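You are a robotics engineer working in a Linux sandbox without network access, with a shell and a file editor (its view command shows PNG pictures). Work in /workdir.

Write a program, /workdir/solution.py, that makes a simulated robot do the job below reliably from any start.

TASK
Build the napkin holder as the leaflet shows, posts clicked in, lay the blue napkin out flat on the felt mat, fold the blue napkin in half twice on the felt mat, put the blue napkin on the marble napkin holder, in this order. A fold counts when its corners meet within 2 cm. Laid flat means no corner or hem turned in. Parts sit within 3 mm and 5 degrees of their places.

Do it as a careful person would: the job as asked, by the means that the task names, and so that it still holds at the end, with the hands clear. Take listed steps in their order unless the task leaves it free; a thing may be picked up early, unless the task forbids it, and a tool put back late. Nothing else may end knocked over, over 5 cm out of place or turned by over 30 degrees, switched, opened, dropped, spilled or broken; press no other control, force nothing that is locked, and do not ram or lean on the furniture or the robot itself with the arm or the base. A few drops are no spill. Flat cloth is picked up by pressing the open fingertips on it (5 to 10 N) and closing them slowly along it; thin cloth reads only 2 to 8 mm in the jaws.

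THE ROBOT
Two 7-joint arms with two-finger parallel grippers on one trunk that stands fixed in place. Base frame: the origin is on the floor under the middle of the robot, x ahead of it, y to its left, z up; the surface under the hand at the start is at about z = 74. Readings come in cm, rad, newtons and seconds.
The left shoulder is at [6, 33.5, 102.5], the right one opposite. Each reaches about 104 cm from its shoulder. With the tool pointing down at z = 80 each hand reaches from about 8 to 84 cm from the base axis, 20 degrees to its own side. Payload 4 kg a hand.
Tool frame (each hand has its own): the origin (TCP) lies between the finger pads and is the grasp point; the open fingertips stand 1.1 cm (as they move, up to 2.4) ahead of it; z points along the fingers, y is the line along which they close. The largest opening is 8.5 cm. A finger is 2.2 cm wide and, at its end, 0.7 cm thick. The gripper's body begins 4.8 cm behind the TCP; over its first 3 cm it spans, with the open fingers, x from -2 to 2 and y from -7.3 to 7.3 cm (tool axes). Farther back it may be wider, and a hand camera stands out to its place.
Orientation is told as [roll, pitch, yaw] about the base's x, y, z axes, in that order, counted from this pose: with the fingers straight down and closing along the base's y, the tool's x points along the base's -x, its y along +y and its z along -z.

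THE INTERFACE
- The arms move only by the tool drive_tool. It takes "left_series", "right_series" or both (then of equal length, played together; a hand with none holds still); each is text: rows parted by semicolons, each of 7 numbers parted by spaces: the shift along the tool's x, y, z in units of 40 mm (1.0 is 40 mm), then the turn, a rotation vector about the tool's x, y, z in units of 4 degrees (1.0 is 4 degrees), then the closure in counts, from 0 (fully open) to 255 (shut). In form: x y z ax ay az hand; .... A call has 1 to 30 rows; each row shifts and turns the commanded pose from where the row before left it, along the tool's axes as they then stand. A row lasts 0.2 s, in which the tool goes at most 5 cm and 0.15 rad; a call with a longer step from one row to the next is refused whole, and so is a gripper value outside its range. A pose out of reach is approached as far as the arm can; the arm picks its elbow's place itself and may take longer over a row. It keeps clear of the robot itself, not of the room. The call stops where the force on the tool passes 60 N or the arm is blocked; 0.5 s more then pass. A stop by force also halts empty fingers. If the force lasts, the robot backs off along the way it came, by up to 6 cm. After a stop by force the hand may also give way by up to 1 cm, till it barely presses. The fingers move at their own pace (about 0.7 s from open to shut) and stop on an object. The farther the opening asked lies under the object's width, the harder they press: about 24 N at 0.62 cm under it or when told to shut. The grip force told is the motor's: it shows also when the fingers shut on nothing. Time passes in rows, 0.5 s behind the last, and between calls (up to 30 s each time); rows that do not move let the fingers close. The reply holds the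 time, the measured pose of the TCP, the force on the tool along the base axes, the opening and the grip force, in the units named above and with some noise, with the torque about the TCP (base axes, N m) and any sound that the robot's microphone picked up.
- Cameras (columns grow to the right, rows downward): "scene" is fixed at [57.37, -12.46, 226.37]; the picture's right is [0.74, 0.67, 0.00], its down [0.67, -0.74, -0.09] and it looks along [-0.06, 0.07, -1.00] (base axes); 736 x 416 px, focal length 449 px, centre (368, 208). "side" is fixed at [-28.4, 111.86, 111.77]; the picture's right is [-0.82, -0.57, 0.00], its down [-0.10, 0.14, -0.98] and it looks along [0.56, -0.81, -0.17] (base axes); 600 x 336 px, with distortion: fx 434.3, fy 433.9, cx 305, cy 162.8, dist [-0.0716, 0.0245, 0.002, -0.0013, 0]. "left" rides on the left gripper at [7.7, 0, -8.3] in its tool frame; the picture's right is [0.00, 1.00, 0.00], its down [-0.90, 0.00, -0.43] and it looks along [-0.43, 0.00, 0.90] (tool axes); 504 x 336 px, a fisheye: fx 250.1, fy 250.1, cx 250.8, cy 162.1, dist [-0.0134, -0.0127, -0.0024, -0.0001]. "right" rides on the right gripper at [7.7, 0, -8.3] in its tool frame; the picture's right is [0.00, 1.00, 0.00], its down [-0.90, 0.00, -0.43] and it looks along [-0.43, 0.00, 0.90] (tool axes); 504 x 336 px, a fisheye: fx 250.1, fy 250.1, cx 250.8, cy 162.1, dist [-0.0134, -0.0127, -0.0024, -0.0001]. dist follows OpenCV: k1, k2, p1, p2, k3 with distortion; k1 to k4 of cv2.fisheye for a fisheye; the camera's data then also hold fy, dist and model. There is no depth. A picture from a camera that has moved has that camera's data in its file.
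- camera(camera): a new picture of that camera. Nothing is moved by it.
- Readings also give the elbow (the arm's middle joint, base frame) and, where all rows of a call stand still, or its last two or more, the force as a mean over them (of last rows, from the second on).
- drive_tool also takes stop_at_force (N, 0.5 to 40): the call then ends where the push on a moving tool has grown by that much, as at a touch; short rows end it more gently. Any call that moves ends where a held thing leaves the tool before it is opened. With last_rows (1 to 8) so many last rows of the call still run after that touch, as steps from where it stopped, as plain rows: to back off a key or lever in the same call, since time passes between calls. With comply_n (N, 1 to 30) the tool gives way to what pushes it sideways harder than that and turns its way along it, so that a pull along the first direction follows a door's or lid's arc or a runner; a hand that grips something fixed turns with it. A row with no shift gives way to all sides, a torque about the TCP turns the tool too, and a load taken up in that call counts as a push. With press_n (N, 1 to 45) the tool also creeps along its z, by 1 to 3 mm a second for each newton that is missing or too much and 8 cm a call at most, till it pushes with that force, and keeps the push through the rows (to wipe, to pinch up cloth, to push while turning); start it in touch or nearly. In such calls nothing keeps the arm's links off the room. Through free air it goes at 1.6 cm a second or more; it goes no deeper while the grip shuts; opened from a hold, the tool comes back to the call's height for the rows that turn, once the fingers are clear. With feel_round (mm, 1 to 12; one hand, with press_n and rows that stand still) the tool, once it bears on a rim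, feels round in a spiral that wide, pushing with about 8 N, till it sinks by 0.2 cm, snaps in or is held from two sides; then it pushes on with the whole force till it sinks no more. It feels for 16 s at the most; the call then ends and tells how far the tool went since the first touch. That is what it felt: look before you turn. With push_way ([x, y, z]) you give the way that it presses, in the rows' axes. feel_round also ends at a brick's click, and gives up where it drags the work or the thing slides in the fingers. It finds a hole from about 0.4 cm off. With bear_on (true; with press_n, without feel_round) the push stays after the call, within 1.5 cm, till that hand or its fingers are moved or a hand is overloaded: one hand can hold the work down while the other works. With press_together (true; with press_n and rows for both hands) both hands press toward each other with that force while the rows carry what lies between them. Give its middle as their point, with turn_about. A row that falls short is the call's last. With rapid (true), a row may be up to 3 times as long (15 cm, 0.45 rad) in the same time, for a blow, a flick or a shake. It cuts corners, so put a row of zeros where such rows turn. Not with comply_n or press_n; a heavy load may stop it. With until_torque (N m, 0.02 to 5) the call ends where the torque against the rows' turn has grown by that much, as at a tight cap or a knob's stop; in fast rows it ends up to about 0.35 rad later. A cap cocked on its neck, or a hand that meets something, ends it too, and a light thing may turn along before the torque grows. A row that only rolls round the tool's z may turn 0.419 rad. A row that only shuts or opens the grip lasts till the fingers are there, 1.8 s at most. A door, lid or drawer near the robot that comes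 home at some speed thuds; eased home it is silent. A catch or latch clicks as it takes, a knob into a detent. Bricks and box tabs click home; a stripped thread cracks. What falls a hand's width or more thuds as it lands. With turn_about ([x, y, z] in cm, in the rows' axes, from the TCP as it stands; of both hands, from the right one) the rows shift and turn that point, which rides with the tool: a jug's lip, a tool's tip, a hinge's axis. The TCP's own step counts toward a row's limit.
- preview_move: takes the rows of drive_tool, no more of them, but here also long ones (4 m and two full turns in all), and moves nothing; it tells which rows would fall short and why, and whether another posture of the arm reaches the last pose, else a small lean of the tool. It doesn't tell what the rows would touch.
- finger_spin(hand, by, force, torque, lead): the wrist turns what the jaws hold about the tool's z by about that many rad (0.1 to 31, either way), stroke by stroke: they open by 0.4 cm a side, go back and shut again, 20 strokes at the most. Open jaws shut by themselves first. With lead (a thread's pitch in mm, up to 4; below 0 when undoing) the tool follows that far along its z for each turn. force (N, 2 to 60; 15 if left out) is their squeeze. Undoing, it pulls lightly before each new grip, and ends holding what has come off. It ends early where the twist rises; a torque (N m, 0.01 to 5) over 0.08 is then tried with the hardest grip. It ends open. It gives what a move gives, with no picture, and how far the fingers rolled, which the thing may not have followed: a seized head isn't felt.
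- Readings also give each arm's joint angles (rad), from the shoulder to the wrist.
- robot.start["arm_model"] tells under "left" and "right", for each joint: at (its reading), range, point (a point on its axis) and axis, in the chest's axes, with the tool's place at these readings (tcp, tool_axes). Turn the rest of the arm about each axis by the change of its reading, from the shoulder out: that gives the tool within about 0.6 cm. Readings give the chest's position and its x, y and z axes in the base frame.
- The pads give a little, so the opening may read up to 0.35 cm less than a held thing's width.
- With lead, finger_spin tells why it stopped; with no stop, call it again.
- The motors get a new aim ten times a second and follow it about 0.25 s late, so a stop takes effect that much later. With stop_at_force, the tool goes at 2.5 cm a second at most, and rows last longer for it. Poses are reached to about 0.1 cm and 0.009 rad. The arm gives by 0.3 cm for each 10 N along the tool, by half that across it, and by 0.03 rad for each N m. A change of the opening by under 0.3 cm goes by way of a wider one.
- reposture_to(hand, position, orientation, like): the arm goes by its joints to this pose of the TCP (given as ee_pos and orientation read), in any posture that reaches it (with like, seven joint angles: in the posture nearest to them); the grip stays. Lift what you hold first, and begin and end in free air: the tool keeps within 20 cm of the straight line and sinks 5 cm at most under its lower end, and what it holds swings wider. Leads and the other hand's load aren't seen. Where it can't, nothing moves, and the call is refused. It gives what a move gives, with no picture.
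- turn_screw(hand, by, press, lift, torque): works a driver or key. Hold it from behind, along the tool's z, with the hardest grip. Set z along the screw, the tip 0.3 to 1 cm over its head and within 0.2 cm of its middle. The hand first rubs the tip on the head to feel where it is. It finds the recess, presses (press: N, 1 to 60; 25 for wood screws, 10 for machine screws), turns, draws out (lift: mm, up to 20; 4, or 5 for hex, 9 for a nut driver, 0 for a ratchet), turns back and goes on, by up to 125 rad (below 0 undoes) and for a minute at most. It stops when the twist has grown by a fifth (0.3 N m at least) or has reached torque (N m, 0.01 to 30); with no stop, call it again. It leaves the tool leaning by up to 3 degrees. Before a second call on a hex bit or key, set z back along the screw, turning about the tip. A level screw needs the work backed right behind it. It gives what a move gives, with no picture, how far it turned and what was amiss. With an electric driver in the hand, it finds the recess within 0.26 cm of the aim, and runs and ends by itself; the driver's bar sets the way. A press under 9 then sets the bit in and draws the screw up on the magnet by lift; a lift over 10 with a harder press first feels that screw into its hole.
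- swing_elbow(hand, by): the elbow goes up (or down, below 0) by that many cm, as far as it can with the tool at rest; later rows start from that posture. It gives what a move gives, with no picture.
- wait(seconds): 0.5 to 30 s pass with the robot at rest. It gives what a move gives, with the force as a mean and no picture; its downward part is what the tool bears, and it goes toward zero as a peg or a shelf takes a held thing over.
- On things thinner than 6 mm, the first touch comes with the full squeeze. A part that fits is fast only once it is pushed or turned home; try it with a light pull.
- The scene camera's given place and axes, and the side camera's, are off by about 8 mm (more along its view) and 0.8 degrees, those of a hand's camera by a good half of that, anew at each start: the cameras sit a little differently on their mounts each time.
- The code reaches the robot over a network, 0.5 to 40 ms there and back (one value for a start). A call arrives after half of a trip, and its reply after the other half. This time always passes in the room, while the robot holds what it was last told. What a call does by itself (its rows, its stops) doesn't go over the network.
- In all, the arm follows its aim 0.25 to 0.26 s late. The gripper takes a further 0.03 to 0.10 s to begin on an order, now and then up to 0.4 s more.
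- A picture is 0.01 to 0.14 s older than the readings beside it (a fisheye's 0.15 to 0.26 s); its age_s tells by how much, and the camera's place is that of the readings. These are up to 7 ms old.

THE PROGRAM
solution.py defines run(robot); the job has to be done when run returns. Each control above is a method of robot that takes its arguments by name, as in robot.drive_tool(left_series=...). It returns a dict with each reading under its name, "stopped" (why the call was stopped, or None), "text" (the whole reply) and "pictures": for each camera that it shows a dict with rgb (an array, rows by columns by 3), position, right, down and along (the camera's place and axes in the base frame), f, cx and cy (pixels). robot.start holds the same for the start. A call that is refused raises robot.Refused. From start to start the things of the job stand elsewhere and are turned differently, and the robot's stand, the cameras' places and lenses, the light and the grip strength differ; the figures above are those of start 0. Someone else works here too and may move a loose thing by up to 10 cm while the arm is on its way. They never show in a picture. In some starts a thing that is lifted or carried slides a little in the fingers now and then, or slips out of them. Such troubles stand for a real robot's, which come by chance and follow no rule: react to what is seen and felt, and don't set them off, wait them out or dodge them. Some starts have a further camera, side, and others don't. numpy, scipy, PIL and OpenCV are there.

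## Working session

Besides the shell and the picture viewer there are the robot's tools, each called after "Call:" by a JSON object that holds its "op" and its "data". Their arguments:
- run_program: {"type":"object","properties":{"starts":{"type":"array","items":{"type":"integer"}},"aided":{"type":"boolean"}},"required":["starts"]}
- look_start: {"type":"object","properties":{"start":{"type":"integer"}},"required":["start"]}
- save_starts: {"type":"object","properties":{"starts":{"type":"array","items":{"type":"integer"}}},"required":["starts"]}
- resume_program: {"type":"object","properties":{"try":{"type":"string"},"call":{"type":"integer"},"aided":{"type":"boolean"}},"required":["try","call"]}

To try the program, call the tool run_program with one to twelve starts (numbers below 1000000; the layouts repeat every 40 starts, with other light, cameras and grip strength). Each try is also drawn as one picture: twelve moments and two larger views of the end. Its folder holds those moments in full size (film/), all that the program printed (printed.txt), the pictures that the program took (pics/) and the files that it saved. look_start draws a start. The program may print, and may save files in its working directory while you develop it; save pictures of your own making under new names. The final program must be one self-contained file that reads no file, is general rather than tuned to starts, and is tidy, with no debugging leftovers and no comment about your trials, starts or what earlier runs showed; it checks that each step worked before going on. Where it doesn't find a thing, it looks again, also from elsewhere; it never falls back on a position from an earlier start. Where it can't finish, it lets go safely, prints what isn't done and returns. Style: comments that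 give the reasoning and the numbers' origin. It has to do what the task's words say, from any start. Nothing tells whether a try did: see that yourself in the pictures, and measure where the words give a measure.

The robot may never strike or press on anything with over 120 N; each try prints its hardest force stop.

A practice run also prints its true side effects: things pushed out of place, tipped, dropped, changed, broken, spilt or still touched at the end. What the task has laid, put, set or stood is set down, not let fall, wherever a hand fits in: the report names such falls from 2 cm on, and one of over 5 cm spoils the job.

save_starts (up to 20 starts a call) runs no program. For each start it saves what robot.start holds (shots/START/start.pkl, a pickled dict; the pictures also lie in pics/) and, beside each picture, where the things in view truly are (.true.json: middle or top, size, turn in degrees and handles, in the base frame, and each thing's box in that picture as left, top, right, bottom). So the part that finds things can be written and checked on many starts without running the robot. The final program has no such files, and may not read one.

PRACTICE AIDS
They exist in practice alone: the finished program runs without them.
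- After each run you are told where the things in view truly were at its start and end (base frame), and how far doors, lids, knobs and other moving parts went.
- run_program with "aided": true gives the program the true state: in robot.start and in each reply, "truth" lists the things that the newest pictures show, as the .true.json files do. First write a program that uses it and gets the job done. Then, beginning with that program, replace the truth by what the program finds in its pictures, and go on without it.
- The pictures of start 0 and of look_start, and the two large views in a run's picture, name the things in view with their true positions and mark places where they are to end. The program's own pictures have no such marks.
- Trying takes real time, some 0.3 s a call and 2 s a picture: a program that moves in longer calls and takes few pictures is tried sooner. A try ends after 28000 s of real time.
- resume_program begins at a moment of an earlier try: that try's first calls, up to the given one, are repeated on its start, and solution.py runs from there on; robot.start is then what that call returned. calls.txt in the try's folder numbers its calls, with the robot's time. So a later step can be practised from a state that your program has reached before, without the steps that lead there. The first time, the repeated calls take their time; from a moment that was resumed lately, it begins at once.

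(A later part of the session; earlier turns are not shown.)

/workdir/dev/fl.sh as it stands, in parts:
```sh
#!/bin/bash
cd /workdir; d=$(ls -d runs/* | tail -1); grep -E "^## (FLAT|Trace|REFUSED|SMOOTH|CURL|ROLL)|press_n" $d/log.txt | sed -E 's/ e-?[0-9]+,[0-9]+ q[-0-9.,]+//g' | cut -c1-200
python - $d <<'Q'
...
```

```bash
cd /workdir; cat src/40_work.py; cat tmp/cl.py; cat dev/m2.py dev/m15.py dev/m16.py dev/f2.sh; cat dev/spy.py; nproc
```

```text
# ---------------------------------------------------------------------------------------------
# Looking
# ---------------------------------------------------------------------------------------------

SIDE = {"left": 1, "right": -1}
PARKED = {"left": np.array([38.0, 44.0, 106.0]), "right": np.array([30.0, -34.0, 104.0])}
SWIVEL = {"left": 0.0, "right": 0.25}  # the third joint with the elbow up; the right one keeps off the wall
SIGHT = unit([-0.27, 0.0, 0.96])  # in the tool's axes: the middle of what the fingers leave free


class Bench:
    """The arms and their cameras, and what is known of the table."""

    def __init__(self, robot):
        self.robot, self.arms = robot, Arms(robot)
        self.mount = {hand: np.zeros(6) for hand in HANDS}
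        self.balance = {hand: np.ones(3) for hand in HANDS}
        self.mat = self.holder = None

    def look(self, hand):
        """A picture with the arm at rest; it is up to 0.26 s old and the arm as much behind its aim."""
        self.arms.wait(0.5)
        note('LOOK', sys._getframe(1).f_code.co_name.replace('look_at', sys._getframe(2).f_code.co_name), self.robot.n + 1)  # DEV
        picture = self.robot.camera(camera=hand)["pictures"][hand]
        return View(picture, self.arms.pose(hand), self.arms.opening(hand), self.mount[hand], self.balance[hand])

    def trouble(self, hand, position, axes):
        """The arm's strain, plus how far its wrist would come into the strip before the wall."""
        wrist = position - HAND_LENGTH * axes[:, 2]
        limit = self.mat.middle[1] - 46 if self.mat else -40
        return strain(hand, position, axes) + 3 * max(0, limit - wrist[1])

    def look_at(self, hand, point, z, side, lean=0.0, grip=None):
        """Look at a point with the TCP at the height z, leaning more where the arm's range asks for it."""
        poses = []
        for away, extra in itertools.product((0, 15, 30), (0, 10, -10, 20, -20, 30)):
            axes = tilt(tool(side, lean + extra * DEG), way(outward(hand, point)), away * DEG)
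            camera, sight = axes @ CAMERA_IN_TOOL, axes @ SIGHT
            poses.append((at(point - camera - sight * (point[2] - z - camera[2]) / sight[2], z), axes))
        self.arms.go(hand, *min(poses, key=lambda pose: self.trouble(hand, *pose)), grip)
        return self.look(hand)

    def above(self, hand, z):
        """The place over the hand at a height, drawn toward the shoulder where the arm is too short for it."""
        position, axes = self.arms.aim[hand]
        short = max(0.0, arm_shape(hand, at(position, z), axes)[0] - 71)
        return at(position[:2] - way(outward(hand, position)) * short * 1.2, z)

    def rise(self, hand, z):
        if self.arms.aim[hand][0][2] < z - 0.1:
            self.arms.go(hand, self.above(hand, z), speed=15)

    def park(self, hand):
        """Take a hand out of the way. Moves near the shoulder let the elbow wander, so it is set up again."""
        self.rise(hand, 92)
        self.arms.straighten(hand, SWIVEL[hand], 0.5)
        self.arms.go(hand, PARKED[hand], tool(0), 0)

    def get_ready(self):
        """Bring both arms into the elbow-up posture that the moves are planned for."""
        arms = self.arms
        homes = {"left": np.array([45.0, 24.0, 106.0]), "right": np.array([45.0, -14.0, 106.0])}
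        arms.move({hand: (home, turn(UP * (outward(hand, home) - outward(hand, arms.position(hand))))
                          @ arms.pose(hand)[1], 0) for hand, home in homes.items()})
        arms.move({hand: (home, tool(0, 20 * DEG)) for hand, home in homes.items()})
        for hand in HANDS:
            arms.straighten(hand, SWIVEL[hand])
        self.park("left")

    def survey(self):
        """Find the mat, true the right camera on it, and find the mat again and the marble base."""
        for x, y, z in ((54, -5, 114), (60, -15, 112), (48, 5, 112), (54, -5, 100)):
            view = self.look_at("right", at((x, y), MAT_Z), z, 0, 10 * DEG)
            self.mat = find_mat(view.rebalanced(felt_balance([view], (x, y))))
            if self.mat:
                break
        else:
            raise Failed("the felt mat was not found")
        self.true_camera("right")
        view = self.look_at("right", at(self.mat.place(3, 0), MAT_Z), 117, self.mat.yaw, 20 * DEG)
        self.mat = find_mat(view) or self.mat
        note('MAT', self.mat.middle, self.mat.yaw / DEG, truth('felt mat', 'top'))  # DEV
        self.find_base()

    def true_camera(self, hand):
        for shift in ((0, 0), (-5, 4), (-5, -4)):
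            middle = at(self.mat.place(*shift), MAT_Z)
            views = [self.look_at(hand, middle, z, -SIDE[hand] * side * DEG, lean * DEG)
                     for side, z, lean in ((-60, 96, 0), (0, 86, 20), (70, 86, 0), (140, 92, 10))]
            self.balance[hand] = felt_balance(views, middle)
            self.mount[hand], misfit = calibrate([view.rebalanced(self.balance[hand]) for view in views], middle)
            note('CAL', hand, self.mount[hand][:3], self.mount[hand][3:] / DEG, misfit * 100)  # DEV
            self.robot.keep[hand] = (self.mount[hand], self.balance[hand])  # DEV
            if misfit < 0.04:
                return

    def find_base(self):
        """Look for the marble base where it was last seen, then beside the mat.

        Once the rails are on, they hide the sockets and show the place themselves.
        """
        places = [self.holder.middle] if self.holder else []
        places += [self.mat.place(0, -33), self.mat.place(-8, -40), self.mat.place(6, -25), self.mat.place(0, 0)]
        self.rise("right", 92)
        holding = self.arms.grip["right"] == 255 and self.arms.opening("right") > 0.5
        for place in places:
            view = self.look_at("right", at(place, MARBLE_Z), 104, 0, 10 * DEG, 255 if holding else 0)
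            holder = find_railed_holder(view, place) or find_holder(view)
            if holder:
                self.holder = holder
                note('HOLDER', holder.middle, holder.yaw / DEG, truth('marble napkin holder', 'top'))  # DEV
                return
        raise Failed("the marble base was not found")

    def floor(self, xy):
        """The height of what a thing at this place lies on."""
        if np.all(np.abs(self.holder.local(xy)) < MARBLE_HALF):
            return MARBLE_Z
        return MAT_Z if np.all(np.abs(self.mat.local(xy)) < MAT_HALF) else TABLE_Z

import sys; sys.path.insert(0,'.')
from solution import *
def dist(poses):
    L=[]
    for h,(p,a) in poses.items():
        e,w=elbow_and_wrist(h,p,a); L.append(np.r_[np.linspace(e,w,12),np.linspace(w,p-8*a[:,2],8)])
    D=np.linalg.norm(L[0][:,None]-L[1],axis=2); return D.min(),np.unravel_index(D.argmin(),D.shape)
def P(p,o): return np.array(p),Rotation.from_euler('xyz',o,degrees=True).as_matrix()@FINGERS_DOWN
for l,r in ((([45.63,-0.08,85.87],[3.7,18.6,-164.4]),([60.2,-0.35,85.93],[1.1,-4.6,160.5])),(([45.35,-5.19,85.54],[3.8,19.0,-162.3]),([59.45,-4.91,85.89],[1.3,-5.1,162.3])),(([50.08,-9.72,83.85],[0.9,19.9,-154.8]),([63.96,-9.52,84.82],[0.1,-5.4,179.8]))):
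    print('stop',dist({'left':P(*l),'right':P(*r)}))
def path(mx,my,PA,ASK,lean,steps,rl=10):
    hem=Frame((max(60,mx+1.5)-16.8,my+1.3-18.3+ (0)),0); width=36.6; left,ahead=at(hem.left,0),at(hem.ahead,0)
    pin=at(hem.place(PA,2.8),MAT_Z); held=at(hem.place(16.8,1.3),MAT_Z+.7); reach=norm(pin-held)
    turned=lambda part: tilt(tool(math.pi*(0.5-part)),hem.ahead,-rl*DEG*(1-part))
    cl=lambda y,t: tilt(tool(ASK*y*DEG,lean*DEG),-hem.left,t*DEG)
    out=[]
    for s,z,part in ((-0.5,4,0),(2.5,7.5,.2),(5.5,9,.4),(9,8,.5)):
        out.append({'left':tips(pin,cl(1,0)),'right':tips(pin+left*s+UP*z+ahead*math.sqrt(reach**2-s*s-z*z),turned(part))})
    starts={'left':pin[:2],'right':held[:2]}; ends={h:xy+hem.left*(width-2*hem.local(xy)[1]) for h,xy in starts.items()}
    for k,hl,hr,part,y,t in steps:
        pl={h:at(starts[h]+(ends[h]-starts[h])*k,MAT_Z+(hl if h=='left' else hr)) for h in HANDS}; pl['right']-=ahead*1.2*min(1,(part-.5)*2)
        leans=[tilt(turned(part),way(outward('right',pl['right'])),l*DEG) for l in range(0,31,5)]
        out.append({'left':tips(pl['left'],cl(y,t)),'right':tips(pl['right'],min(leans,key=lambda a:strain('right',*tips(pl['right'],a))))})
    res=[]
    for a,b in zip(out,out[1:]):
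        res.append(min(dist({h:(a[h][0]+(b[h][0]-a[h][0])*s,turn(turn_between(a[h][1],b[h][1])*s)@a[h][1]) for h in HANDS})[0] for s in (0.25,.5,.75,1)))
    return np.round(res,1),[round(arm_shape('left',*o['left'])[1]/DEG) for o in out[3:]],[round(arm_shape('left',*o['left'])[0]) for o in out[3:]]
old=((.25,8,8,.5,1,0),(.5,10,10,.65,.4,7.5),(.75,5.5,5.5,.9,-.6,20),(.92,2.4,2.4,1,-1,25),(1,1.7,1.7,1,-1,25))
n1=((.25,6,8,.5,.5,15),(.5,8,10,.65,0,22),(.75,5,5.5,.9,-.6,25),(.92,2.4,2.4,1,-1,25),(1,1.7,1.7,1,-1,25))
n2=((.1,2.5,8,.5,.7,12),(.27,6,9,.5,0,22),(.5,8,10,.65,-.5,25),(.75,5,5.5,.9,-1,25),(.92,2.4,2.4,1,-1,25),(1,1.7,1.7,1,-1,25))
for mx,my in ((47.8,2),(52.8,-3),(62.8,-3),(57.8,-13),(62.8,-13),(62.8,2)):
    print(mx,my); print('  old0',*path(mx,my,1.6,0,20,old)); print('  now ',*path(mx,my,2.4,25,20,old)); print('  n1  ',*path(mx,my,2.4,25,20,n1)); print('  n2  ',*path(mx,my,2.4,25,20,n2))

LIMIT=1100; DETAIL=1
def main(robot): real_run(robot); note('END',robot.n)

DETAIL=1
def main(robot):
    b=restore(robot); f=Folder(b); f.side['right']=0.0
    o=find_napkin([b.look('left')],b.mat.middle,30,MAT_Z+0.3); note('START',gaps_now())
    b.find_base=lambda:b.park("right")
    o=f.second_fold(o); note('AT',robot.n)

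DETAIL=0
def main(robot):
    b=restore(robot); f=Spreader(b); f.side={'left':45*DEG,'right':-45*DEG}; track=f.forward; runs=135*DEG
    f.carry([f.both(track, track.last - BACK, 0.6, f.span(), runs)], speed=6, lean=level)
    f.unpinch(HANDS, SLIDE, SPREAD)
    b.park('right'); o=f.overview('left',b.mat.place(-4,2)); f.is_flat(o)
#!/bin/bash
cd /workdir; d=$(ls -d runs/* | tail -1); echo $d; grep -E "^## (START|FOLDED|PINNED|SHUT|DOWN2|DOWN3|HELP|Trace|REFUSED)" $d/log.txt | sed -E 's/gaps\[.*, ([0-9.]+)\]/max \1/' | cut -c1-200; grep -c "stopped" $d/log.txt
python - $d <<'Q'
import sys; sys.path.insert(0,'dev')
from ld import *
P=[p for p in load(sys.argv[1]) if p['cam']!='scene' and p['n']>3]
mont([cv2.resize(p['rgb'],None,fx=.75,fy=.75,interpolation=cv2.INTER_AREA) for p in P if p['cam']=='left'][-4:],'tmp/a.png',4)
Q
date

# ---- development only ----
import time, pickle, json, sys
real_run=run; LIMIT=1e9
class TimeUp(BaseException): pass
class Spy:
    def __init__(s, robot):
        s.r=robot; s.start=robot.start; s.Refused=robot.Refused; s.f=open('log.txt','w'); s.n=0; s.pics=[]; s.keep={}; s.truth=robot.start.get('truth'); s.t0=time.time(); s.state=robot.start
        global SPY; SPY=s
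    def note(s,*a):
        s.f.write('## '+' '.join(str(np.round(x,2).tolist()) if isinstance(x,np.ndarray) else ('%.2f'%x if isinstance(x,float) else str(x)) for x in a)+'\n'); s.f.flush()
    def __getattr__(s, name):
        fn=getattr(s.r,name)
        def call(**kw):
            t=time.time(); s.n+=1
            try: r=fn(**kw)
            except s.Refused as e:
                s.note('REFUSED',name,e); raise
            if 'truth' in r: s.truth=r['truth']
            if name=='camera':
                p=dict(r['pictures'][kw['camera']]); p.pop('rgb')
                s.pics.append(dict(n=s.n,cam=kw['camera'],pic=p,state={k:v for k,v in s.state.items() if k not in('pictures','text','truth','arm_model')},truth=r.get('truth'),keep=dict(s.keep),rgb=cv2.imencode('.png',r['pictures'][kw['camera']]['rgb'])[1]))
                nap=[t for t in r.get('truth',[]) if t['name']=='blue napkin']
                s.f.write('%d pic#%d %s %s\n'%(s.n,len(s.pics)-1,kw['camera'],(nap[0]['own_corners'],nap[0]['lies_open']) if nap else ''))
            elif 'clock' in r:
                s.state=r
                hs=[h for h in HANDS if h+'_series' in kw or kw.get('hand')==h] or HANDS
                o={k:v for k,v in kw.items() if 'series' not in k and k not in('hand','position','orientation','like')}
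                extra=[l for l in r['text'].split('\n') if not l.startswith(('clock','left_','right_','chest','left joints','right joints'))]
                s.f.write('%d %.1f (%.0f) %s %s'%(s.n,r['clock'],time.time()-s.t0,name[:5],o or ''))
                for h in hs:
                    q=r[h+'_joint angles']
                    s.f.write(' | %s %s %s F%s o%.2f/%.0f e%.0f,%.0f q%.1f,%.1f,%.1f,%.1f'%(h[0].upper(),r[h+'_ee_pos'],np.round(np.degrees(r[h+'_orientation']),1).tolist(),r[h+'_ft_force'],r[h+'_opening'],r[h+'_grasp_force'],r[h+'_elbow'][1],r[h+'_elbow'][2],q[2],q[4],q[5],q[6]))
                s.f.write(' '+' / '.join(extra).replace('the force on the tool changed by as much as was asked','FORCE').split('; the commanded')[0][:170]+'\n')
            s.f.flush()
            if r.get('clock',0)>LIMIT: raise TimeUp()
            return r
        return call
    def things(s,name): return [t for t in s.truth if t['name']==name]
    def done(s):
        pickle.dump(s.pics,open('pics.pkl','wb'))
def note(*a): SPY.note(*a)
def run(robot):
    s=Spy(robot)
    try: main(s)
    except TimeUp: s.note('TIMEUP'); print('time up')
    except Exception:
        import traceback; s.note(traceback.format_exc()); print(traceback.format_exc()[-600:])
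    finally: s.done()

def truth(name,key='centre',near=None):
    T=[t[key] for t in (SPY.truth or []) if t['name']==name]
    if near is not None and T: T=min(T,key=lambda c:norm(np.array(c[:2])-near[:2]))
    return 'T%s'%T

def napkin():
    T=[t for t in (SPY.truth or []) if t['name']=='blue napkin']
    return 'T%s %s'%(np.round(T[0]['own_corners'],1).tolist(),T[0]['lies_open']) if T else 'T-'

def _nap():
    T=[t for t in (SPY.truth or []) if t['name']=='blue napkin']
    return np.array(T[0]['own_corners']) if T else None
def corner_off(xy):
    C=_nap()
    return 'T-' if C is None else 'off%s'%np.sort(np.linalg.norm(C[:,:2]-xy[:2],axis=1))[:2].round(1).tolist()
def fold_gaps():
    C=_nap()
    if C is None: return 'T-'
    return 'gaps%s'%sorted(round(norm(a-b),1) for a,b in itertools.combinations(C,2))
DETAIL=0
def gaps_now(pics=0):
    if not DETAIL: return ''
    if pics:
        for h in HANDS: SPY.camera(camera=h)
    SPY.camera(camera='scene')
    return napkin()+' '+fold_gaps()
2
```

```bash
cd /workdir; cat dev/n.sh; dev/n.sh 082 9 "POSTS|CLOSE|HELD|INSERT|LYING|GRIP|SOCKET|touch|pushed|HOLDER" 170 | head -60
```

```text
#!/bin/bash
# n.sh RUN STARTS(comma list or all) [grep] [width]: the notes of runs
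cd /workdir; if [ "$2" = all ]; then D=$(ls -d runs/$1_start* | sort -V); else D=$(for s in ${2//,/ }; do echo runs/$1_start$s; done); fi
for d in $D; do echo "== $d"; grep -E "^## |leant|blocked|out of reach|left the tool|pop|thud|Error|Failed" $d/log.txt | grep -v -e LOOK | sed -E 's/^([0-9]+ [0-9.]+).*q[-0-9.,]+/\1/; s/^## //' | grep -E "${3:-.}" | cut -c1-${4:-120}; done
== runs/082_start9
HOLDER [48.51, -50.1] -0.07 T[[48.5, -50.0, 75.5]]
POSTS 4 T[[67.6, -37.7, 78.3], [67.9, -43.2, 78.3], [68.2, -48.7, 78.3], [68.5, -54.2, 78.3]]
CLOSE [[67.71, -37.79]] T[67.6, -37.7, 78.3]
HELD [43.55, -55.21, 82.59] [-0.0, 0.01, 1.0] T[43.5, -55.2, 82.6]
SOCKET [36.72, -61.79] [36.79, -61.78]
touch [0.0, 0.0] 0.37 False
pushed 1.12 True
INSERT True T[36.8, -61.7, 79.5]
POSTS 3 T[[36.8, -61.7, 79.5], [67.9, -43.2, 78.3], [68.2, -48.7, 78.3], [68.5, -54.2, 78.3]]
CLOSE [[67.97, -43.27]] T[67.9, -43.2, 78.3]
HELD [43.45, -45.2, 82.62] [0.0, 0.0, 1.0] T[43.4, -45.1, 82.6]
SOCKET [36.74, -38.33] [36.82, -38.38]
touch [0.0, 0.0] 1.02 False
pushed 1.12 True
INSERT True T[36.8, -38.3, 79.5]
POSTS 2 T[[36.8, -61.7, 79.5], [36.8, -38.3, 79.5], [68.2, -48.7, 78.3], [68.5, -54.2, 78.3]]
CLOSE [[68.28, -48.78]] T[68.2, -48.7, 78.3]
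HELD [53.09, -45.18, 82.4] [-0.0, 0.0, 1.0] T[53.0, -45.1, 82.4]
SOCKET [60.44, -38.38] [60.22, -38.41]
touch [0.0, 0.0] 0.11 False
pushed 1.04 True
INSERT True T[60.2, -38.3, 79.5]
POSTS 1 T[[36.8, -61.7, 79.5], [36.8, -38.3, 79.5], [60.2, -38.3, 79.5], [68.4, -54.2, 78.3]]
CLOSE [[68.48, -54.29]] T[68.4, -54.2, 78.3]
HELD [53.6, -55.12, 82.51] [0.0, 0.01, 1.0] T[53.6, -55.0, 82.5]
SOCKET [60.29, -61.92] [60.19, -61.81]
INSERT False T[56.1, -58.0, 76.3]
LYING [(0.85, [56.1, -58.1], 135), (0.67, [34.6, -64.3], 231), (0.6, [33.9, -36.9], 158)] T[[36.8, -61.7, 79.5], [36.8, -38.3, 79.5], [60.2, -38.3, 79.5], [56.1, -58.0, 7
CLOSE [(0.82, [56.18, -58.02], 135)] T[56.1, -58.0, 76.3]
GRIP (2, 0, 0) 0.00
CLOSE [(0.91, [48.93, -50.3], 90)] T[48.9, -50.2, 76.3]
LYING [(0.89, [49.8, -52.3], 89), (0.68, [34.6, -64.2], 231), (0.62, [33.8, -36.9], 159)] T[[36.8, -61.7, 79.5], [36.8, -38.3, 79.5], [60.2, -38.3, 79.5], [49.7, -52.2, 7
CLOSE [(0.91, [49.79, -52.26], 89)] T[49.7, -52.2, 76.3]
HELD [52.51, -59.26, 82.36] [-0.0, -0.0, 1.0] T[52.5, -59.1, 82.4]
SOCKET [60.34, -61.84] [60.19, -61.81]
INSERT False T[57.7, -66.5, 1.5]
LYING [(0.68, [34.5, -64.3], 231), (0.56, [34.2, -37.3], 159)] T[[36.8, -61.7, 79.5], [36.8, -38.3, 79.5], [60.2, -38.3, 79.5], [56.7, -66.2, 0.7]]
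CLOSE [] T[36.8, -61.7, 79.5]
LYING [(0.7, [34.6, -64.2], 231), (0.6, [34.2, -37.1], 157)] T[[36.8, -61.7, 79.5], [36.8, -38.3, 79.5], [60.2, -38.3, 79.5], [56.7, -66.2, 0.7]]
CLOSE [] T[36.8, -61.7, 79.5]
LYING [(0.67, [34.5, -64.3], 231), (0.54, [34.2, -37.2], 158)] T[[36.8, -61.7, 79.5], [36.8, -38.3, 79.5], [60.2, -38.3, 79.5], [56.7, -66.2, 0.7]]
CLOSE [] T[36.8, -38.3, 79.5]
LYING [(0.61, [34.0, -37.1], 160), (0.69, [34.6, -64.3], 231)] T[[36.8, -61.7, 79.5], [36.8, -38.3, 79.5], [60.2, -38.3, 79.5], [56.7, -66.2, 0.7]]
CLOSE [] T[36.8, -38.3, 79.5]
LYING [(0.56, [34.3, -37.2], 159), (0.66, [34.5, -64.3], 231)] T[[36.8, -61.7, 79.5], [36.8, -38.3, 79.5], [60.2, -38.3, 79.5], [56.7, -66.2, 0.7]]
CLOSE [] T[36.8, -61.7, 79.5]
LYING [(0.61, [34.1, -37.2], 160), (0.65, [34.5, -64.4], 230)] T[[36.8, -61.7, 79.5], [36.8, -38.3, 79.5], [60.2, -38.3, 79.5], [56.7, -66.2, 0.7]]
CLOSE [] T[36.8, -38.3, 79.5]
LYING [(0.67, [34.5, -64.3], 232), (0.59, [34.2, -37.2], 160)] T[[36.8, -61.7, 79.5], [36.8, -38.3, 79.5], [60.2, -38.3, 79.5], [56.7, -66.2, 0.7]]
CLOSE [] T[36.8, -61.7, 79.5]
LYING [(0.62, [33.9, -37.1], 160)] T[[36.8, -61.7, 79.5], [36.8, -38.3, 79.5], [60.2, -38.3, 79.5], [56.7, -66.2, 0.7]]
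CLOSE [] T[36.8, -38.3, 79.5]
LYING [] T[[36.8, -61.7, 79.5], [36.8, -38.3, 79.5], [60.2, -38.3, 79.5], [56.7, -66.2, 0.7]]
CLOSE [] T[36.8, -61.7, 79.5]
```

```bash
cd /workdir; dev/n.sh 082 14 "INSERT|HEADS|RAILS|CLOSE|EYE|ON |TOP|OVER|FALLEN|HOLDER|MAT" 210 | head -60
```

```text
== runs/082_start14
MAT [52.78, -7.92] -0.36 T[[52.8, -8.0, 74.5]]
HOLDER [48.35, -44.98] 0.14 T[[48.5, -45.0, 75.5]]
CLOSE [[69.84, -32.13]] T[70.0, -32.2, 78.3]
INSERT False T[41.0, -52.6, 76.3]
CLOSE [(0.81, [40.92, -52.58], 226)] T[41.0, -52.6, 76.3]
CLOSE [(0.92, [48.24, -44.79], 90)] T[48.4, -44.8, 76.3]
INSERT True T[36.8, -56.7, 79.6]
CLOSE [[69.36, -37.67]] T[69.4, -37.7, 78.3]
INSERT True T[36.8, -33.2, 79.6]
CLOSE [[68.8, -43.15]] T[68.9, -43.1, 78.3]
INSERT True T[60.2, -33.3, 79.5]
CLOSE [[68.23, -48.6]] T[68.3, -48.6, 78.3]
INSERT True T[60.2, -56.7, 79.5]
HEADS [36.65, -56.67] [60.06, -56.7] ['T[36.8, -56.7, 79.6]', 'T[60.2, -56.7, 79.5]']
RAILS [[54.09, -16.3], [53.37, -25.38]] T[[54.2, -16.3, 75.0], [53.5, -25.3, 75.0]]
CLOSE [[53.36, -25.36]] T[53.5, -25.3, 75.0]
HOLDER [48.26, -44.87] 0.15 T[[48.5, -45.0, 75.5]]
OVER [([52.7, -28.8, 74.9], [1.0, 0.06, -0.01])] T[[54.2, -16.3, 75.0], [52.9, -28.8, 75.0]]
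EYE GRIP -1.14 1.72
HEADS [36.64, -56.66] [60.04, -56.68] ['T[36.8, -56.7, 79.6]', 'T[60.2, -56.7, 79.5]']
RAILS [[73.49, -22.48]] T[[82.5, -21.8, 74.8], [74.9, -21.8, 75.0]]
CLOSE [[74.7, -21.88]] T[74.9, -21.8, 75.0]
HOLDER [48.26, -44.87] 0.13 T[[48.5, -45.0, 75.5]]
OVER [] T[[82.5, -21.8, 74.8], [74.9, -21.8, 75.0]]
HEADS [36.65, -56.66] [60.04, -56.67] ['T[36.8, -56.7, 79.6]', 'T[60.2, -56.7, 79.5]']
RAILS [[74.97, -22.0]] T[[82.5, -21.8, 74.8], [74.9, -21.8, 75.0]]
CLOSE [[73.83, -22.2]] T[74.9, -21.8, 75.0]
HOLDER [48.27, -44.92] 0.24 T[[48.5, -45.0, 75.5]]
OVER [] T[[82.5, -21.8, 74.8], [74.9, -21.8, 75.0]]
HEADS [36.64, -56.64] [60.05, -56.69] ['T[36.8, -56.7, 79.6]', 'T[60.2, -56.7, 79.5]']
RAILS [[74.86, -21.96]] T[[82.5, -21.8, 74.8], [74.9, -21.8, 75.0]]
CLOSE [[73.93, -22.2]] T[74.9, -21.8, 75.0]
HOLDER [48.27, -44.9] 0.10 T[[48.5, -45.0, 75.5]]
OVER [] T[[82.5, -21.8, 74.8], [74.9, -21.8, 75.0]]
HEADS [36.62, -56.68] [60.07, -56.67] ['T[36.8, -56.7, 79.6]', 'T[60.2, -56.7, 79.5]']
RAILS [[74.82, -21.99]] T[[82.5, -21.8, 74.8], [74.9, -21.8, 75.0]]
CLOSE [[73.98, -22.17]] T[74.9, -21.8, 75.0]
HOLDER [48.28, -44.85] 0.24 T[[48.5, -45.0, 75.5]]
OVER [] T[[82.5, -21.8, 74.8], [74.9, -21.8, 75.0]]
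HEADS [36.64, -56.71] [60.05, -56.7] ['T[36.8, -56.7, 79.6]', 'T[60.2, -56.7, 79.5]']
RAILS [[74.54, -21.96]] T[[82.5, -21.8, 74.8], [74.9, -21.8, 75.0]]
CLOSE [[73.96, -22.13]] T[74.9, -21.8, 75.0]
HOLDER [48.2, -44.97] 0.28 T[[48.5, -45.0, 75.5]]
OVER [] T[[82.5, -21.8, 74.8], [74.9, -21.8, 75.0]]
HEADS [36.61, -56.69] [60.08, -56.68] ['T[36.8, -56.7, 79.6]', 'T[60.2, -56.7, 79.5]']
RAILS [[74.86, -22.02]] T[[82.5, -21.8, 74.8], [74.9, -21.8, 75.0]]
CLOSE [[73.85, -22.2]] T[74.9, -21.8, 75.0]
HOLDER [48.26, -44.96] 0.15 T[[48.5, -45.0, 75.5]]
OVER [] T[[82.5, -21.8, 74.8], [74.9, -21.8, 75.0]]
HEADS [36.64, -56.66] [60.06, -56.69] ['T[36.8, -56.7, 79.6]', 'T[60.2, -56.7, 79.5]']
RAILS [[74.88, -21.98]] T[[82.5, -21.8, 74.8], [74.9, -21.8, 75.0]]
CLOSE [[73.94, -22.15]] T[74.9, -21.8, 75.0]
HOLDER [48.25, -44.91] 0.13 T[[48.5, -45.0, 75.5]]
OVER [] T[[82.5, -21.8, 74.8], [74.9, -21.8, 75.0]]
HEADS [36.64, -56.71] [60.05, -56.67] ['T[36.8, -56.7, 79.6]', 'T[60.2, -56.7, 79.5]']
RAILS [[74.98, -21.95]] T[[82.5, -21.8, 74.8], [74.9, -21.8, 75.0]]
CLOSE [[73.88, -22.17]] T[74.9, -21.8, 75.0]
HOLDER [48.29, -44.88] 0.24 T[[48.5, -45.0, 75.5]]
OVER [] T[[82.5, -21.8, 74.8], [74.9, -21.8, 75.0]]
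```

```bash
cd /workdir; L=runs/082_start14/log.txt; n=$(grep -n "## RAILS" $L | head -1 | cut -d: -f1); sed -n "$n,+48p" $L | grep -v LOOK | sed -E 's/ e-?[0-9]+,[0-9]+ q[-0-9.,]+//' | cut -c1-230
```

```text
## RAILS [[54.09, -16.3], [53.37, -25.38]] T[[54.2, -16.3, 75.0], [53.5, -25.3, 75.0]]
207 292.5 (370) drive  | R [56.48, -25.1, 89.0] [0.0, -0.4, -176.9] F[-0.7, 0.0, -0.2] o3.06/0 
208 293.5 (370) wait {'seconds': 0.5} | L [38.01, 43.93, 105.99] [0.1, 0.1, -179.8] F[0.6, -0.3, 0.1] o8.52/0 | R [56.47, -25.05, 89.05] [0.1, -0.2, -176.9] F[-1.0, -0.2, 0.1] o3.06/0 e-31,137 q-0.1,0.1,1.0,-0.2 
209 pic#31 right ([[41.6, 30.9, 74.1], [46.2, 17.7, 75.1], [57.8, 34.0, 74.6], [52.5, 41.1, 74.1]], 0.2)
## CLOSE [[53.36, -25.36]] T[53.5, -25.3, 75.0]
210 294.7 (373) drive  | R [56.38, -25.14, 86.9] [0.1, -0.3, -176.9] F[0.4, -0.4, 0.3] o3.06/0 
211 298.4 (376) drive {'stop_at_force': 3} | R [56.55, -25.12, 78.96] [0.1, -0.3, -176.9] F[0.2, 0.2, 0.5] o3.06/0 
212 299.2 (377) drive  | R [56.57, -25.13, 79.04] [0.1, -0.2, -176.9] F[0.2, 0.5, 0.2] o3.06/0 
213 301.2 (378) drive {'stop_at_force': 3} | R [56.46, -25.12, 76.85] [0.1, -0.2, -176.9] F[-0.3, -0.2, 1.0] o3.06/0 stopped in row 7 (right hand): FORCE
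214 301.9 (378) drive  | R [56.5, -25.21, 76.95] [0.1, -0.2, -176.9] F[-0.9, 0.2, 0.4] o3.06/0 
215 303.2 (380) drive  | R [56.51, -25.2, 76.96] [0.1, -0.2, -176.9] F[-0.1, 0.6, -0.8] o0.81/23 
216 304.8 (382) drive  | R [56.35, -25.24, 87.22] [0.1, -0.1, -176.9] F[-0.3, -0.7, -1.2] o0.81/23 
217 306.6 (383) drive  | R [53.93, -40.13, 87.2] [-0.1, -0.1, -178.6] F[-0.6, -0.3, 0.5] o0.00/17 heard: thud / stopped in row 7 (right hand): the held thing left the tool
218 307.9 (384) drive  | R [54.03, -40.0, 87.21] [-0.1, -0.1, -178.5] F[-0.4, 0.4, 0.4] o3.00/0 
219 308.9 (385) drive  | R [54.13, -40.08, 92.07] [-0.1, 0.0, -178.4] F[0.0, 0.3, -1.3] o3.00/0 
220 310.2 (386) drive  | R [46.02, -44.73, 103.97] [0.3, 10.3, -179.9] F[0.3, -1.3, 0.7] o8.51/0 
221 311.2 (387) wait {'seconds': 0.5} | L [38.0, 43.93, 106.0] [0.1, 0.1, -179.8] F[0.5, 0.0, 0.6] o8.52/0 | R [46.07, -44.7, 103.94] [0.3, 10.1, -179.9] F[0.3, 0.5, -0.5] o8.51/0 e-36,144 q-0.1,-0.0,1.1,0.3 
222 pic#32 right ([[41.6, 30.9, 74.1], [46.2, 17.7, 75.1], [57.8, 34.0, 74.6], [52.5, 41.1, 74.1]], 0.2)
## HOLDER [48.26, -44.87] 0.15 T[[48.5, -45.0, 75.5]]
223 313.1 (390) drive  | R [45.33, -44.68, 101.9] [0.3, 10.1, -179.9] F[-1.0, -0.3, -0.2] o8.51/0 
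224 314.1 (391) wait {'seconds': 0.5} | L [38.0, 43.93, 106.0] [0.1, 0.1, -179.8] F[0.3, 0.1, -0.7] o8.52/0 | R [45.34, -44.64, 101.91] [0.3, 10.1, -179.9] F[0.6, -0.2, -0.2] o8.51/0 e-36,144 q-0.1,-0.0,1.0,0.3 
225 pic#33 right ([[41.6, 30.9, 74.1], [46.2, 17.7, 75.1], [57.8, 34.0, 74.6], [52.5, 41.1, 74.1]], 0.2)
226 316.7 (394) drive  | R [47.78, -43.68, 101.95] [0.0, 10.1, -99.8] F[-0.2, 0.5, -0.5] o8.51/0 
227 317.7 (395) wait {'seconds': 0.5} | L [38.0, 43.93, 106.0] [0.1, 0.1, -179.8] F[-0.1, -0.6, -1.0] o8.52/0 | R [47.78, -43.68, 101.95] [0.1, 10.0, -99.7] F[-0.3, 0.3, -0.7] o8.51/0 e-42,142 q-0.3,-0.1,1.3,1.7 
228 pic#34 right ([[41.6, 30.9, 74.1], [46.2, 17.7, 75.1], [57.8, 34.0, 74.6], [52.5, 41.1, 74.1]], 0.2)
## OVER [([52.7, -28.8, 74.9], [1.0, 0.06, -0.01])] T[[54.2, -16.3, 75.0], [52.9, -28.8, 75.0]]
229 329.2 (412) drive  | R [52.64, -28.7, 91.84] [0.0, -0.1, 3.9] F[0.0, -0.6, -0.7] o8.51/0 
230 330.4 (414) drive  | R [52.68, -28.3, 86.86] [0.0, 0.1, 4.0] F[1.0, 0.5, 0.2] o0.00/18 
231 334.1 (417) drive {'stop_at_force': 3} | R [52.71, -28.24, 78.89] [0.0, 0.1, 4.0] F[-0.4, 0.3, 0.8] o0.00/18 
232 334.8 (418) drive  | R [52.72, -28.33, 78.87] [0.0, 0.1, 3.9] F[0.5, -1.2, 0.1] o0.00/19 
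233 335.6 (418) drive  | R [52.75, -28.32, 78.98] [0.0, 0.1, 3.4] F[-0.5, 0.2, 0.4] o0.00/18 
234 336.3 (419) drive  | R [52.67, -28.38, 78.87] [0.0, 0.1, 3.4] F[0.1, -0.6, -0.1] o0.00/18 
235 337.8 (421) drive {'stop_at_force': 3} | R [52.54, -28.29, 77.87] [0.0, 0.1, 3.4] F[0.1, 0.4, 0.9] o0.00/18 stopped in row 5 (right hand): FORCE
236 338.9 (423) drive {'press_n': 6} | R [51.86, -28.36, 77.88] [-0.1, -0.4, 3.4] F[2.5, 0.2, 5.9] o0.00/19 
237 340.2 (424) drive  | R [51.42, -28.45, 87.82] [-0.1, -0.5, 3.4] F[0.0, -0.2, -0.5] o0.00/18 
238 341.7 (425) drive  | R [63.24, -28.06, 86.79] [0.0, 0.5, 3.9] F[0.2, 0.0, -1.1] o3.20/0 
239 345.7 (428) drive {'stop_at_force': 3} | R [63.3, -28.01, 78.29] [-0.1, 0.3, 3.8] F[0.2, -0.8, -0.1] o3.20/0 
240 346.4 (428) drive  | R [63.3, -28.01, 78.33] [-0.1, 0.3, 3.8] F[0.5, 0.5, -0.6] o3.20/0 
241 347.1 (429) drive  | R [63.22, -28.05, 78.33] [-0.1, 0.3, 3.8] F[0.0, -0.5, 0.2] o3.20/0 
242 348.0 (429) drive  | R [63.27, -28.09, 78.33] [0.1, 0.0, 3.5] F[-0.2, 0.2, -0.9] o3.20/0 
243 349.7 (430) drive {'stop_at_force': 3} | R [63.13, -28.2, 76.83] [0.1, 0.1, 3.5] F[-0.7, 0.4, 1.5] o3.20/0 stopped in row 6 (right hand): FORCE
244 350.4 (431) drive  | R [63.22, -28.13, 76.93] [0.1, 0.1, 3.5] F[0.1, 0.4, 0.8] o3.20/0 
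245 351.8 (432) drive  | R [63.23, -28.14, 76.95] [0.1, 0.0, 3.5] F[-0.6, -0.4, 1.0] o1.72/23 
## EYE GRIP -1.14 1.72
246 352.7 (434) drive {'stop_at_force': 8} | R [63.18, -28.12, 77.85] [0.1, 0.0, 3.5] F[-0.5, -0.1, -1.3] o1.72/23 
```

```bash
cd /workdir; L=runs/082_start9/log.txt; for k in 4 5; do n=$(grep -n "## SOCKET" $L | sed -n ${k}p | cut -d: -f1); sed -n "$((n-4)),+12p" $L | grep -v LOOK | sed -E 's/ e-?[0-9]+,[0-9]+ q[-0-9.,]+//' | cut -c1-230; echo; done; dev/n.sh 082 13,10 "HOLDER|MAT|INSERT|thud" 120
```

```text
148 194.9 (221) wait {'seconds': 0.5} | L [38.23, 43.8, 105.72] [0.0, 0.1, 179.8] F[0.6, 0.4, 0.4] o8.52/0 | R [53.58, -55.04, 83.01] [0.2, -15.4, -144.9] F[-0.4, 0.3, -0.1] o1.36/32 e-39,130 q0.2,0.1,1.1,0.9 
149 pic#22 right ([[45.7, 23.0, 74.2], [51.2, 11.6, 74.1], [48.1, 22.0, 78.6], [52.6, 36.0, 74.1]], 0.18)
## HELD [53.6, -55.12, 82.51] [0.0, 0.01, 1.0] T[53.6, -55.0, 82.5]
## SOCKET [60.29, -61.92] [60.19, -61.81]
150 197.9 (227) drive  | R [53.44, -55.08, 82.96] [0.0, -15.4, -55.0] F[-1.0, 0.2, -0.1] o1.36/32 
151 199.4 (229) drive  | R [60.1, -61.93, 83.12] [0.0, -15.3, -55.1] F[1.2, 0.0, 0.3] o0.05/2 
152 200.4 (230) drive {'stop_at_force': 2.5} | R [60.2, -61.91, 82.69] [0.0, -15.4, -55.1] F[-0.2, 0.3, 0.3] o0.02/26 stopped in row 3 (right hand): the held thing left the tool
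## INSERT False T[56.1, -58.0, 76.3]
153 201.6 (231) drive {'stop_at_force': 8} | R [60.16, -61.91, 84.05] [0.0, -15.4, -55.1] F[-0.1, 0.0, 0.1] o0.02/26 
154 202.9 (232) drive  | R [60.17, -61.91, 84.05] [0.0, -15.4, -55.1] F[-0.1, 0.3, -0.2] o2.99/0 
155 203.8 (233) drive  | R [60.02, -62.11, 90.1] [0.0, -15.3, -55.1] F[0.2, -0.5, -0.4] o2.99/0 
156 207.5 (236) drive  | R [45.75, -44.24, 100.01] [-0.3, 9.9, 179.8] F[-0.4, -0.4, 0.3] o8.48/0 

217 290.6 (371) wait {'seconds': 0.5} | L [38.23, 43.8, 105.72] [-0.1, 0.1, 179.8] F[-0.5, -0.1, 0.5] o8.52/0 | R [52.47, -57.25, 85.05] [0.1, -45.0, -90.6] F[0.7, 0.0, -0.7] o1.32/31 e-31,133 q0.2,1.0,0.8,0.9 
218 pic#30 right ([[45.7, 23.0, 74.2], [51.2, 11.6, 74.1], [48.1, 22.0, 78.6], [52.6, 36.0, 74.1]], 0.18)
## HELD [52.51, -59.26, 82.36] [-0.0, -0.0, 1.0] T[52.5, -59.1, 82.4]
## SOCKET [60.34, -61.84] [60.19, -61.81]
219 291.5 (374) drive  | R [52.46, -57.26, 85.12] [0.1, -45.0, -90.6] F[0.2, 1.8, -0.1] o1.32/32 
220 293.5 (376) drive  | R [60.21, -59.9, 85.28] [0.1, -45.1, -90.6] F[0.3, 0.7, 0.6] o0.00/26 heard: thud, thud / stopped in row 5 (right hand): the held thing left the tool
## INSERT False T[57.7, -66.5, 1.5]
221 294.4 (377) drive {'stop_at_force': 8} | R [60.2, -59.9, 86.27] [0.2, -45.0, -90.6] F[-0.2, -0.3, -0.3] o0.00/26 
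222 295.7 (378) drive  | R [60.21, -59.9, 86.28] [0.2, -45.0, -90.6] F[0.4, -0.4, 0.6] o3.00/0 
223 296.6 (379) drive  | R [60.37, -60.0, 90.01] [0.2, -44.9, -90.7] F[-0.2, -0.2, -0.2] o3.00/0 
224 299.7 (381) drive  | R [45.85, -43.84, 100.2] [-0.2, 10.1, 179.8] F[0.3, 0.6, 0.1] o8.51/0 
225 300.7 (381) wait {'seconds': 0.5} | L [38.23, 43.8, 105.73] [0.0, 0.1, 179.8] F[-0.3, 0.6, 0.6] o8.52/0 | R [45.86, -43.88, 100.16] [-0.2, 9.9, 180.0] F[0.4, -0.3, 0.5] o8.51/0 e-35,144 q0.1,-0.1,1.0,0.4 

== runs/082_start13
MAT [57.93, -12.77] -0.61 T[[57.8, -13.0, 74.5]]
HOLDER [53.59, -49.91] 0.14 T[[53.5, -50.0, 75.5]]
INSERT False T[41.8, -61.7, 79.5]
HOLDER [56.19, -47.35] 0.10 T[[56.2, -47.5, 75.5]]
INSERT True T[44.5, -59.2, 79.5]
INSERT True T[44.5, -35.8, 79.6]
INSERT True T[67.9, -35.8, 79.5]
INSERT True T[67.9, -59.2, 79.5]
HOLDER [56.21, -47.43] -0.08 T[[56.2, -47.5, 75.5]]
== runs/082_start10
MAT [53.07, -2.78] -0.02 T[[52.8, -3.0, 74.5]]
HOLDER [48.62, -39.97] 0.00 T[[48.5, -40.0, 75.5]]
INSERT False T[37.4, -51.4, 80.3]
INSERT True T[36.8, -51.7, 79.5]
INSERT True T[36.8, -28.3, 79.6]
INSERT True T[60.2, -28.3, 79.5]
INSERT True T[60.2, -51.7, 79.5]
HOLDER [48.66, -39.99] 0.47 T[[48.5, -40.0, 75.5]]
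```

```bash
cd /workdir; L=runs/082_start14/log.txt; sed -n '/^246 /,/^275 /p' $L | grep -v LOOK | sed -E 's/ e-?[0-9]+,[0-9]+ q[-0-9.,]+//; s/\| L \[38[^|]*//' | cut -c1-200; n=$(grep -n "## RAILS" $L | sed -n 2p | cut -d: -f1);  sed -n "$n,+14p" $L | grep -v LOOK | sed -E 's/ e-?[0-9]+,[0-9]+ q[-0-9.,]+//; s/\| L \[38[^|]*//' | cut -c1-200
```

```text
246 352.7 (434) drive {'stop_at_force': 8} | R [63.18, -28.12, 77.85] [0.1, 0.0, 3.5] F[-0.5, -0.1, -1.3] o1.72/23 
247 359.2 (443) drive {'stop_at_force': 8} | R [62.98, -23.79, 77.92] [0.0, -0.3, 116.9] F[-0.7, 0.4, -0.3] o1.72/23 
248 360.2 (445) drive {'stop_at_force': 8} | R [63.06, -23.69, 78.06] [-0.3, -0.4, 108.5] F[-0.7, 0.8, 0.0] o0.00/18 stopped in row 3 (right hand): the held thing left the tool
249 361.8 (446) drive {'stop_at_force': 2.5} | R [62.98, -23.77, 76.88] [-0.2, -0.3, 108.5] F[-0.1, 1.5, 0.4] o0.00/18 stopped in row 5 (right hand): FORCE
250 362.5 (447) drive  | R [63.0, -23.77, 76.89] [-0.3, -0.3, 108.5] F[-0.1, -0.2, 0.3] o0.00/19 
251 363.9 (448) drive  | R [63.0, -23.77, 76.88] [-0.2, -0.3, 108.5] F[0.4, 0.0, 0.0] o3.02/0 
252 365.4 (449) drive  | R [62.92, -23.96, 90.04] [-0.3, -0.2, 108.4] F[0.2, -0.4, -0.8] o3.02/0 
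253 366.9 (450) drive  | R [63.01, -23.94, 90.08] [-0.3, -0.3, 108.4] F[0.4, 0.9, -0.6] o8.50/0 
254 367.6 (451) drive  | R [62.94, -23.91, 92.05] [-0.3, -0.3, 108.4] F[0.4, -0.6, 0.2] o8.50/0 
255 370.9 (453) drive  | R [31.73, -55.1, 89.85] [9.3, 12.0, -179.1] F[0.4, -0.1, 0.0] o8.50/0 
256 371.9 (454) wait {'seconds': 0.5} | R [31.77, -55.09, 89.82] [9.3, 11.9, -179.2] F[0.8, 0.6, 0.2] o8.50/0 e-37,144 q0.2,-0.1,0.4,0.8 
257 pic#35 right ([[41.6, 30.9, 74.1], [46.2, 17.7, 75.1], [57.8, 34.0, 74.6], [52.5, 41.1, 74.1]], 0.2)
258 374.6 (457) drive  | R [55.19, -55.95, 90.01] [5.9, 13.7, -179.1] F[0.5, -0.5, 0.1] o8.50/0 
259 375.6 (458) wait {'seconds': 0.5} | R [55.18, -55.96, 89.98] [6.0, 13.7, -179.1] F[-0.1, -0.2, 0.5] o8.50/0 e-41,139 q0.1,-0.1,0.7,0.5 
260 pic#36 right ([[41.6, 30.9, 74.1], [46.2, 17.7, 75.1], [57.8, 34.0, 74.6], [52.5, 41.1, 74.1]], 0.2)
## HEADS [36.64, -56.66] [60.04, -56.68] ['T[36.8, -56.7, 79.6]', 'T[60.2, -56.7, 79.5]']
261 378.8 (461) drive  | R [51.03, -11.1, 108.08] [0.0, 10.0, 179.4] F[0.5, 0.7, -0.1] o8.50/0 
262 379.8 (461) wait {'seconds': 0.5} | R [51.03, -11.15, 108.1] [-0.2, 10.0, 179.4] F[0.4, 0.1, 0.4] o8.50/0 e-27,142 q0.0,0.1,1.3,-0.5 
263 pic#37 right ([[41.6, 30.9, 74.1], [46.2, 17.7, 75.1], [57.8, 34.0, 74.6], [52.5, 41.1, 74.1]], 0.2)
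264 383.0 (465) drive  | R [50.68, -25.96, 107.9] [-0.2, 10.0, 179.4] F[0.3, 0.3, 0.5] o8.50/0 
265 384.0 (466) wait {'seconds': 0.5} | R [50.67, -25.97, 107.92] [-0.2, 10.0, 179.4] F[0.4, -0.2, 0.8] o8.50/0 e-31,144 q0.1,0.0,1.2,-0.2 
266 pic#38 right ([[41.6, 30.9, 74.1], [46.2, 17.7, 75.1], [57.8, 34.0, 74.6], [52.5, 41.1, 74.1]], 0.2)
267 387.2 (470) drive  | R [59.16, -0.01, 108.14] [-0.1, 9.9, 179.4] F[-0.3, 0.2, 0.2] o8.50/0 
268 388.2 (471) wait {'seconds': 0.5} | R [59.16, 0.0, 108.22] [-0.2, 10.0, 179.4] F[0.3, -1.1, 0.1] o8.50/0 e-17,135 q0.1,0.0,1.5,-0.6 
269 pic#39 right ([[41.6, 30.9, 74.1], [46.2, 17.7, 75.1], [57.8, 34.0, 74.6], [52.5, 41.1, 74.1]], 0.2)
## RAILS [[73.49, -22.48]] T[[82.5, -21.8, 74.8], [74.9, -21.8, 75.0]]
270 391.7 (475) drive  | R [74.4, -22.12, 89.21] [-0.2, 10.3, -158.5] F[-1.1, -1.0, -0.6] o2.99/0 
271 392.8 (476) wait {'seconds': 0.5} | R [74.4, -22.11, 89.2] [-0.2, 10.3, -158.5] F[0.3, -0.1, -0.4] o2.99/0 e-30,128 q-0.1,0.0,1.1,0.2 
272 pic#40 right ([[41.6, 30.9, 74.1], [46.2, 17.7, 75.1], [57.8, 34.0, 74.6], [52.5, 41.1, 74.1]], 0.2)
## CLOSE [[74.7, -21.88]] T[74.9, -21.8, 75.0]
273 394.9 (479) drive  | R [77.45, -21.03, 87.17] [-0.2, 10.0, -159.4] F[0.3, -0.9, -0.4] o2.99/0 
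274 398.8 (481) drive {'stop_at_force': 3} | R [77.49, -21.02, 79.78] [-0.2, 10.0, -159.4] F[0.6, 0.9, -0.2] o2.99/0 stopped in row 16 (right hand): FORCE
275 399.5 (482) drive  | R [77.57, -21.09, 79.88] [-0.2, 10.0, -159.4] F[0.0, 1.0, 0.1] o2.95/0 
## RAILS [[73.49, -22.48]] T[[82.5, -21.8, 74.8], [74.9, -21.8, 75.0]]
270 391.7 (475) drive  | R [74.4, -22.12, 89.21] [-0.2, 10.3, -158.5] F[-1.1, -1.0, -0.6] o2.99/0 
271 392.8 (476) wait {'seconds': 0.5} | R [74.4, -22.11, 89.2] [-0.2, 10.3, -158.5] F[0.3, -0.1, -0.4] o2.99/0 e-30,128 q-0.1,0.0,1.1,0.2 
272 pic#40 right ([[41.6, 30.9, 74.1], [46.2, 17.7, 75.1], [57.8, 34.0, 74.6], [52.5, 41.1, 74.1]], 0.2)
## CLOSE [[74.7, -21.88]] T[74.9, -21.8, 75.0]
273 394.9 (479) drive  | R [77.45, -21.03, 87.17] [-0.2, 10.0, -159.4] F[0.3, -0.9, -0.4] o2.99/0 
274 398.8 (481) drive {'stop_at_force': 3} | R [77.49, -21.02, 79.78] [-0.2, 10.0, -159.4] F[0.6, 0.9, -0.2] o2.99/0 stopped in row 16 (right hand): FORCE
275 399.5 (482) drive  | R [77.57, -21.09, 79.88] [-0.2, 10.0, -159.4] F[0.0, 1.0, 0.1] o2.95/0 
276 400.8 (483) drive  | R [77.57, -21.09, 79.88] [-0.2, 10.0, -159.4] F[0.0, -0.7, 0.3] o0.03/18 
277 402.2 (484) drive  | R [77.57, -21.09, 79.88] [-0.2, 10.0, -159.4] F[0.1, -0.4, 0.8] o3.01/0 
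278 403.5 (485) drive  | R [77.36, -21.04, 90.07] [-0.2, 10.0, -159.4] F[0.6, 0.6, -1.4] o3.01/0 
279 404.2 (486) drive  | R [77.42, -21.0, 91.95] [-0.2, 9.9, -159.4] F[0.7, 0.2, -0.6] o3.01/0 
280 407.7 (488) drive  | R [45.99, -44.78, 104.13] [0.0, 10.0, 179.8] F[0.1, 0.2, 0.1] o8.51/0 
281 408.7 (489) wait {'seconds': 0.5} | R [46.0, -44.78, 104.13] [0.0, 10.0, 179.8] F[0.1, 0.6, 0.0] o8.51/0 e-35,144 q0.0,-0.1,1.1,0.4 
```

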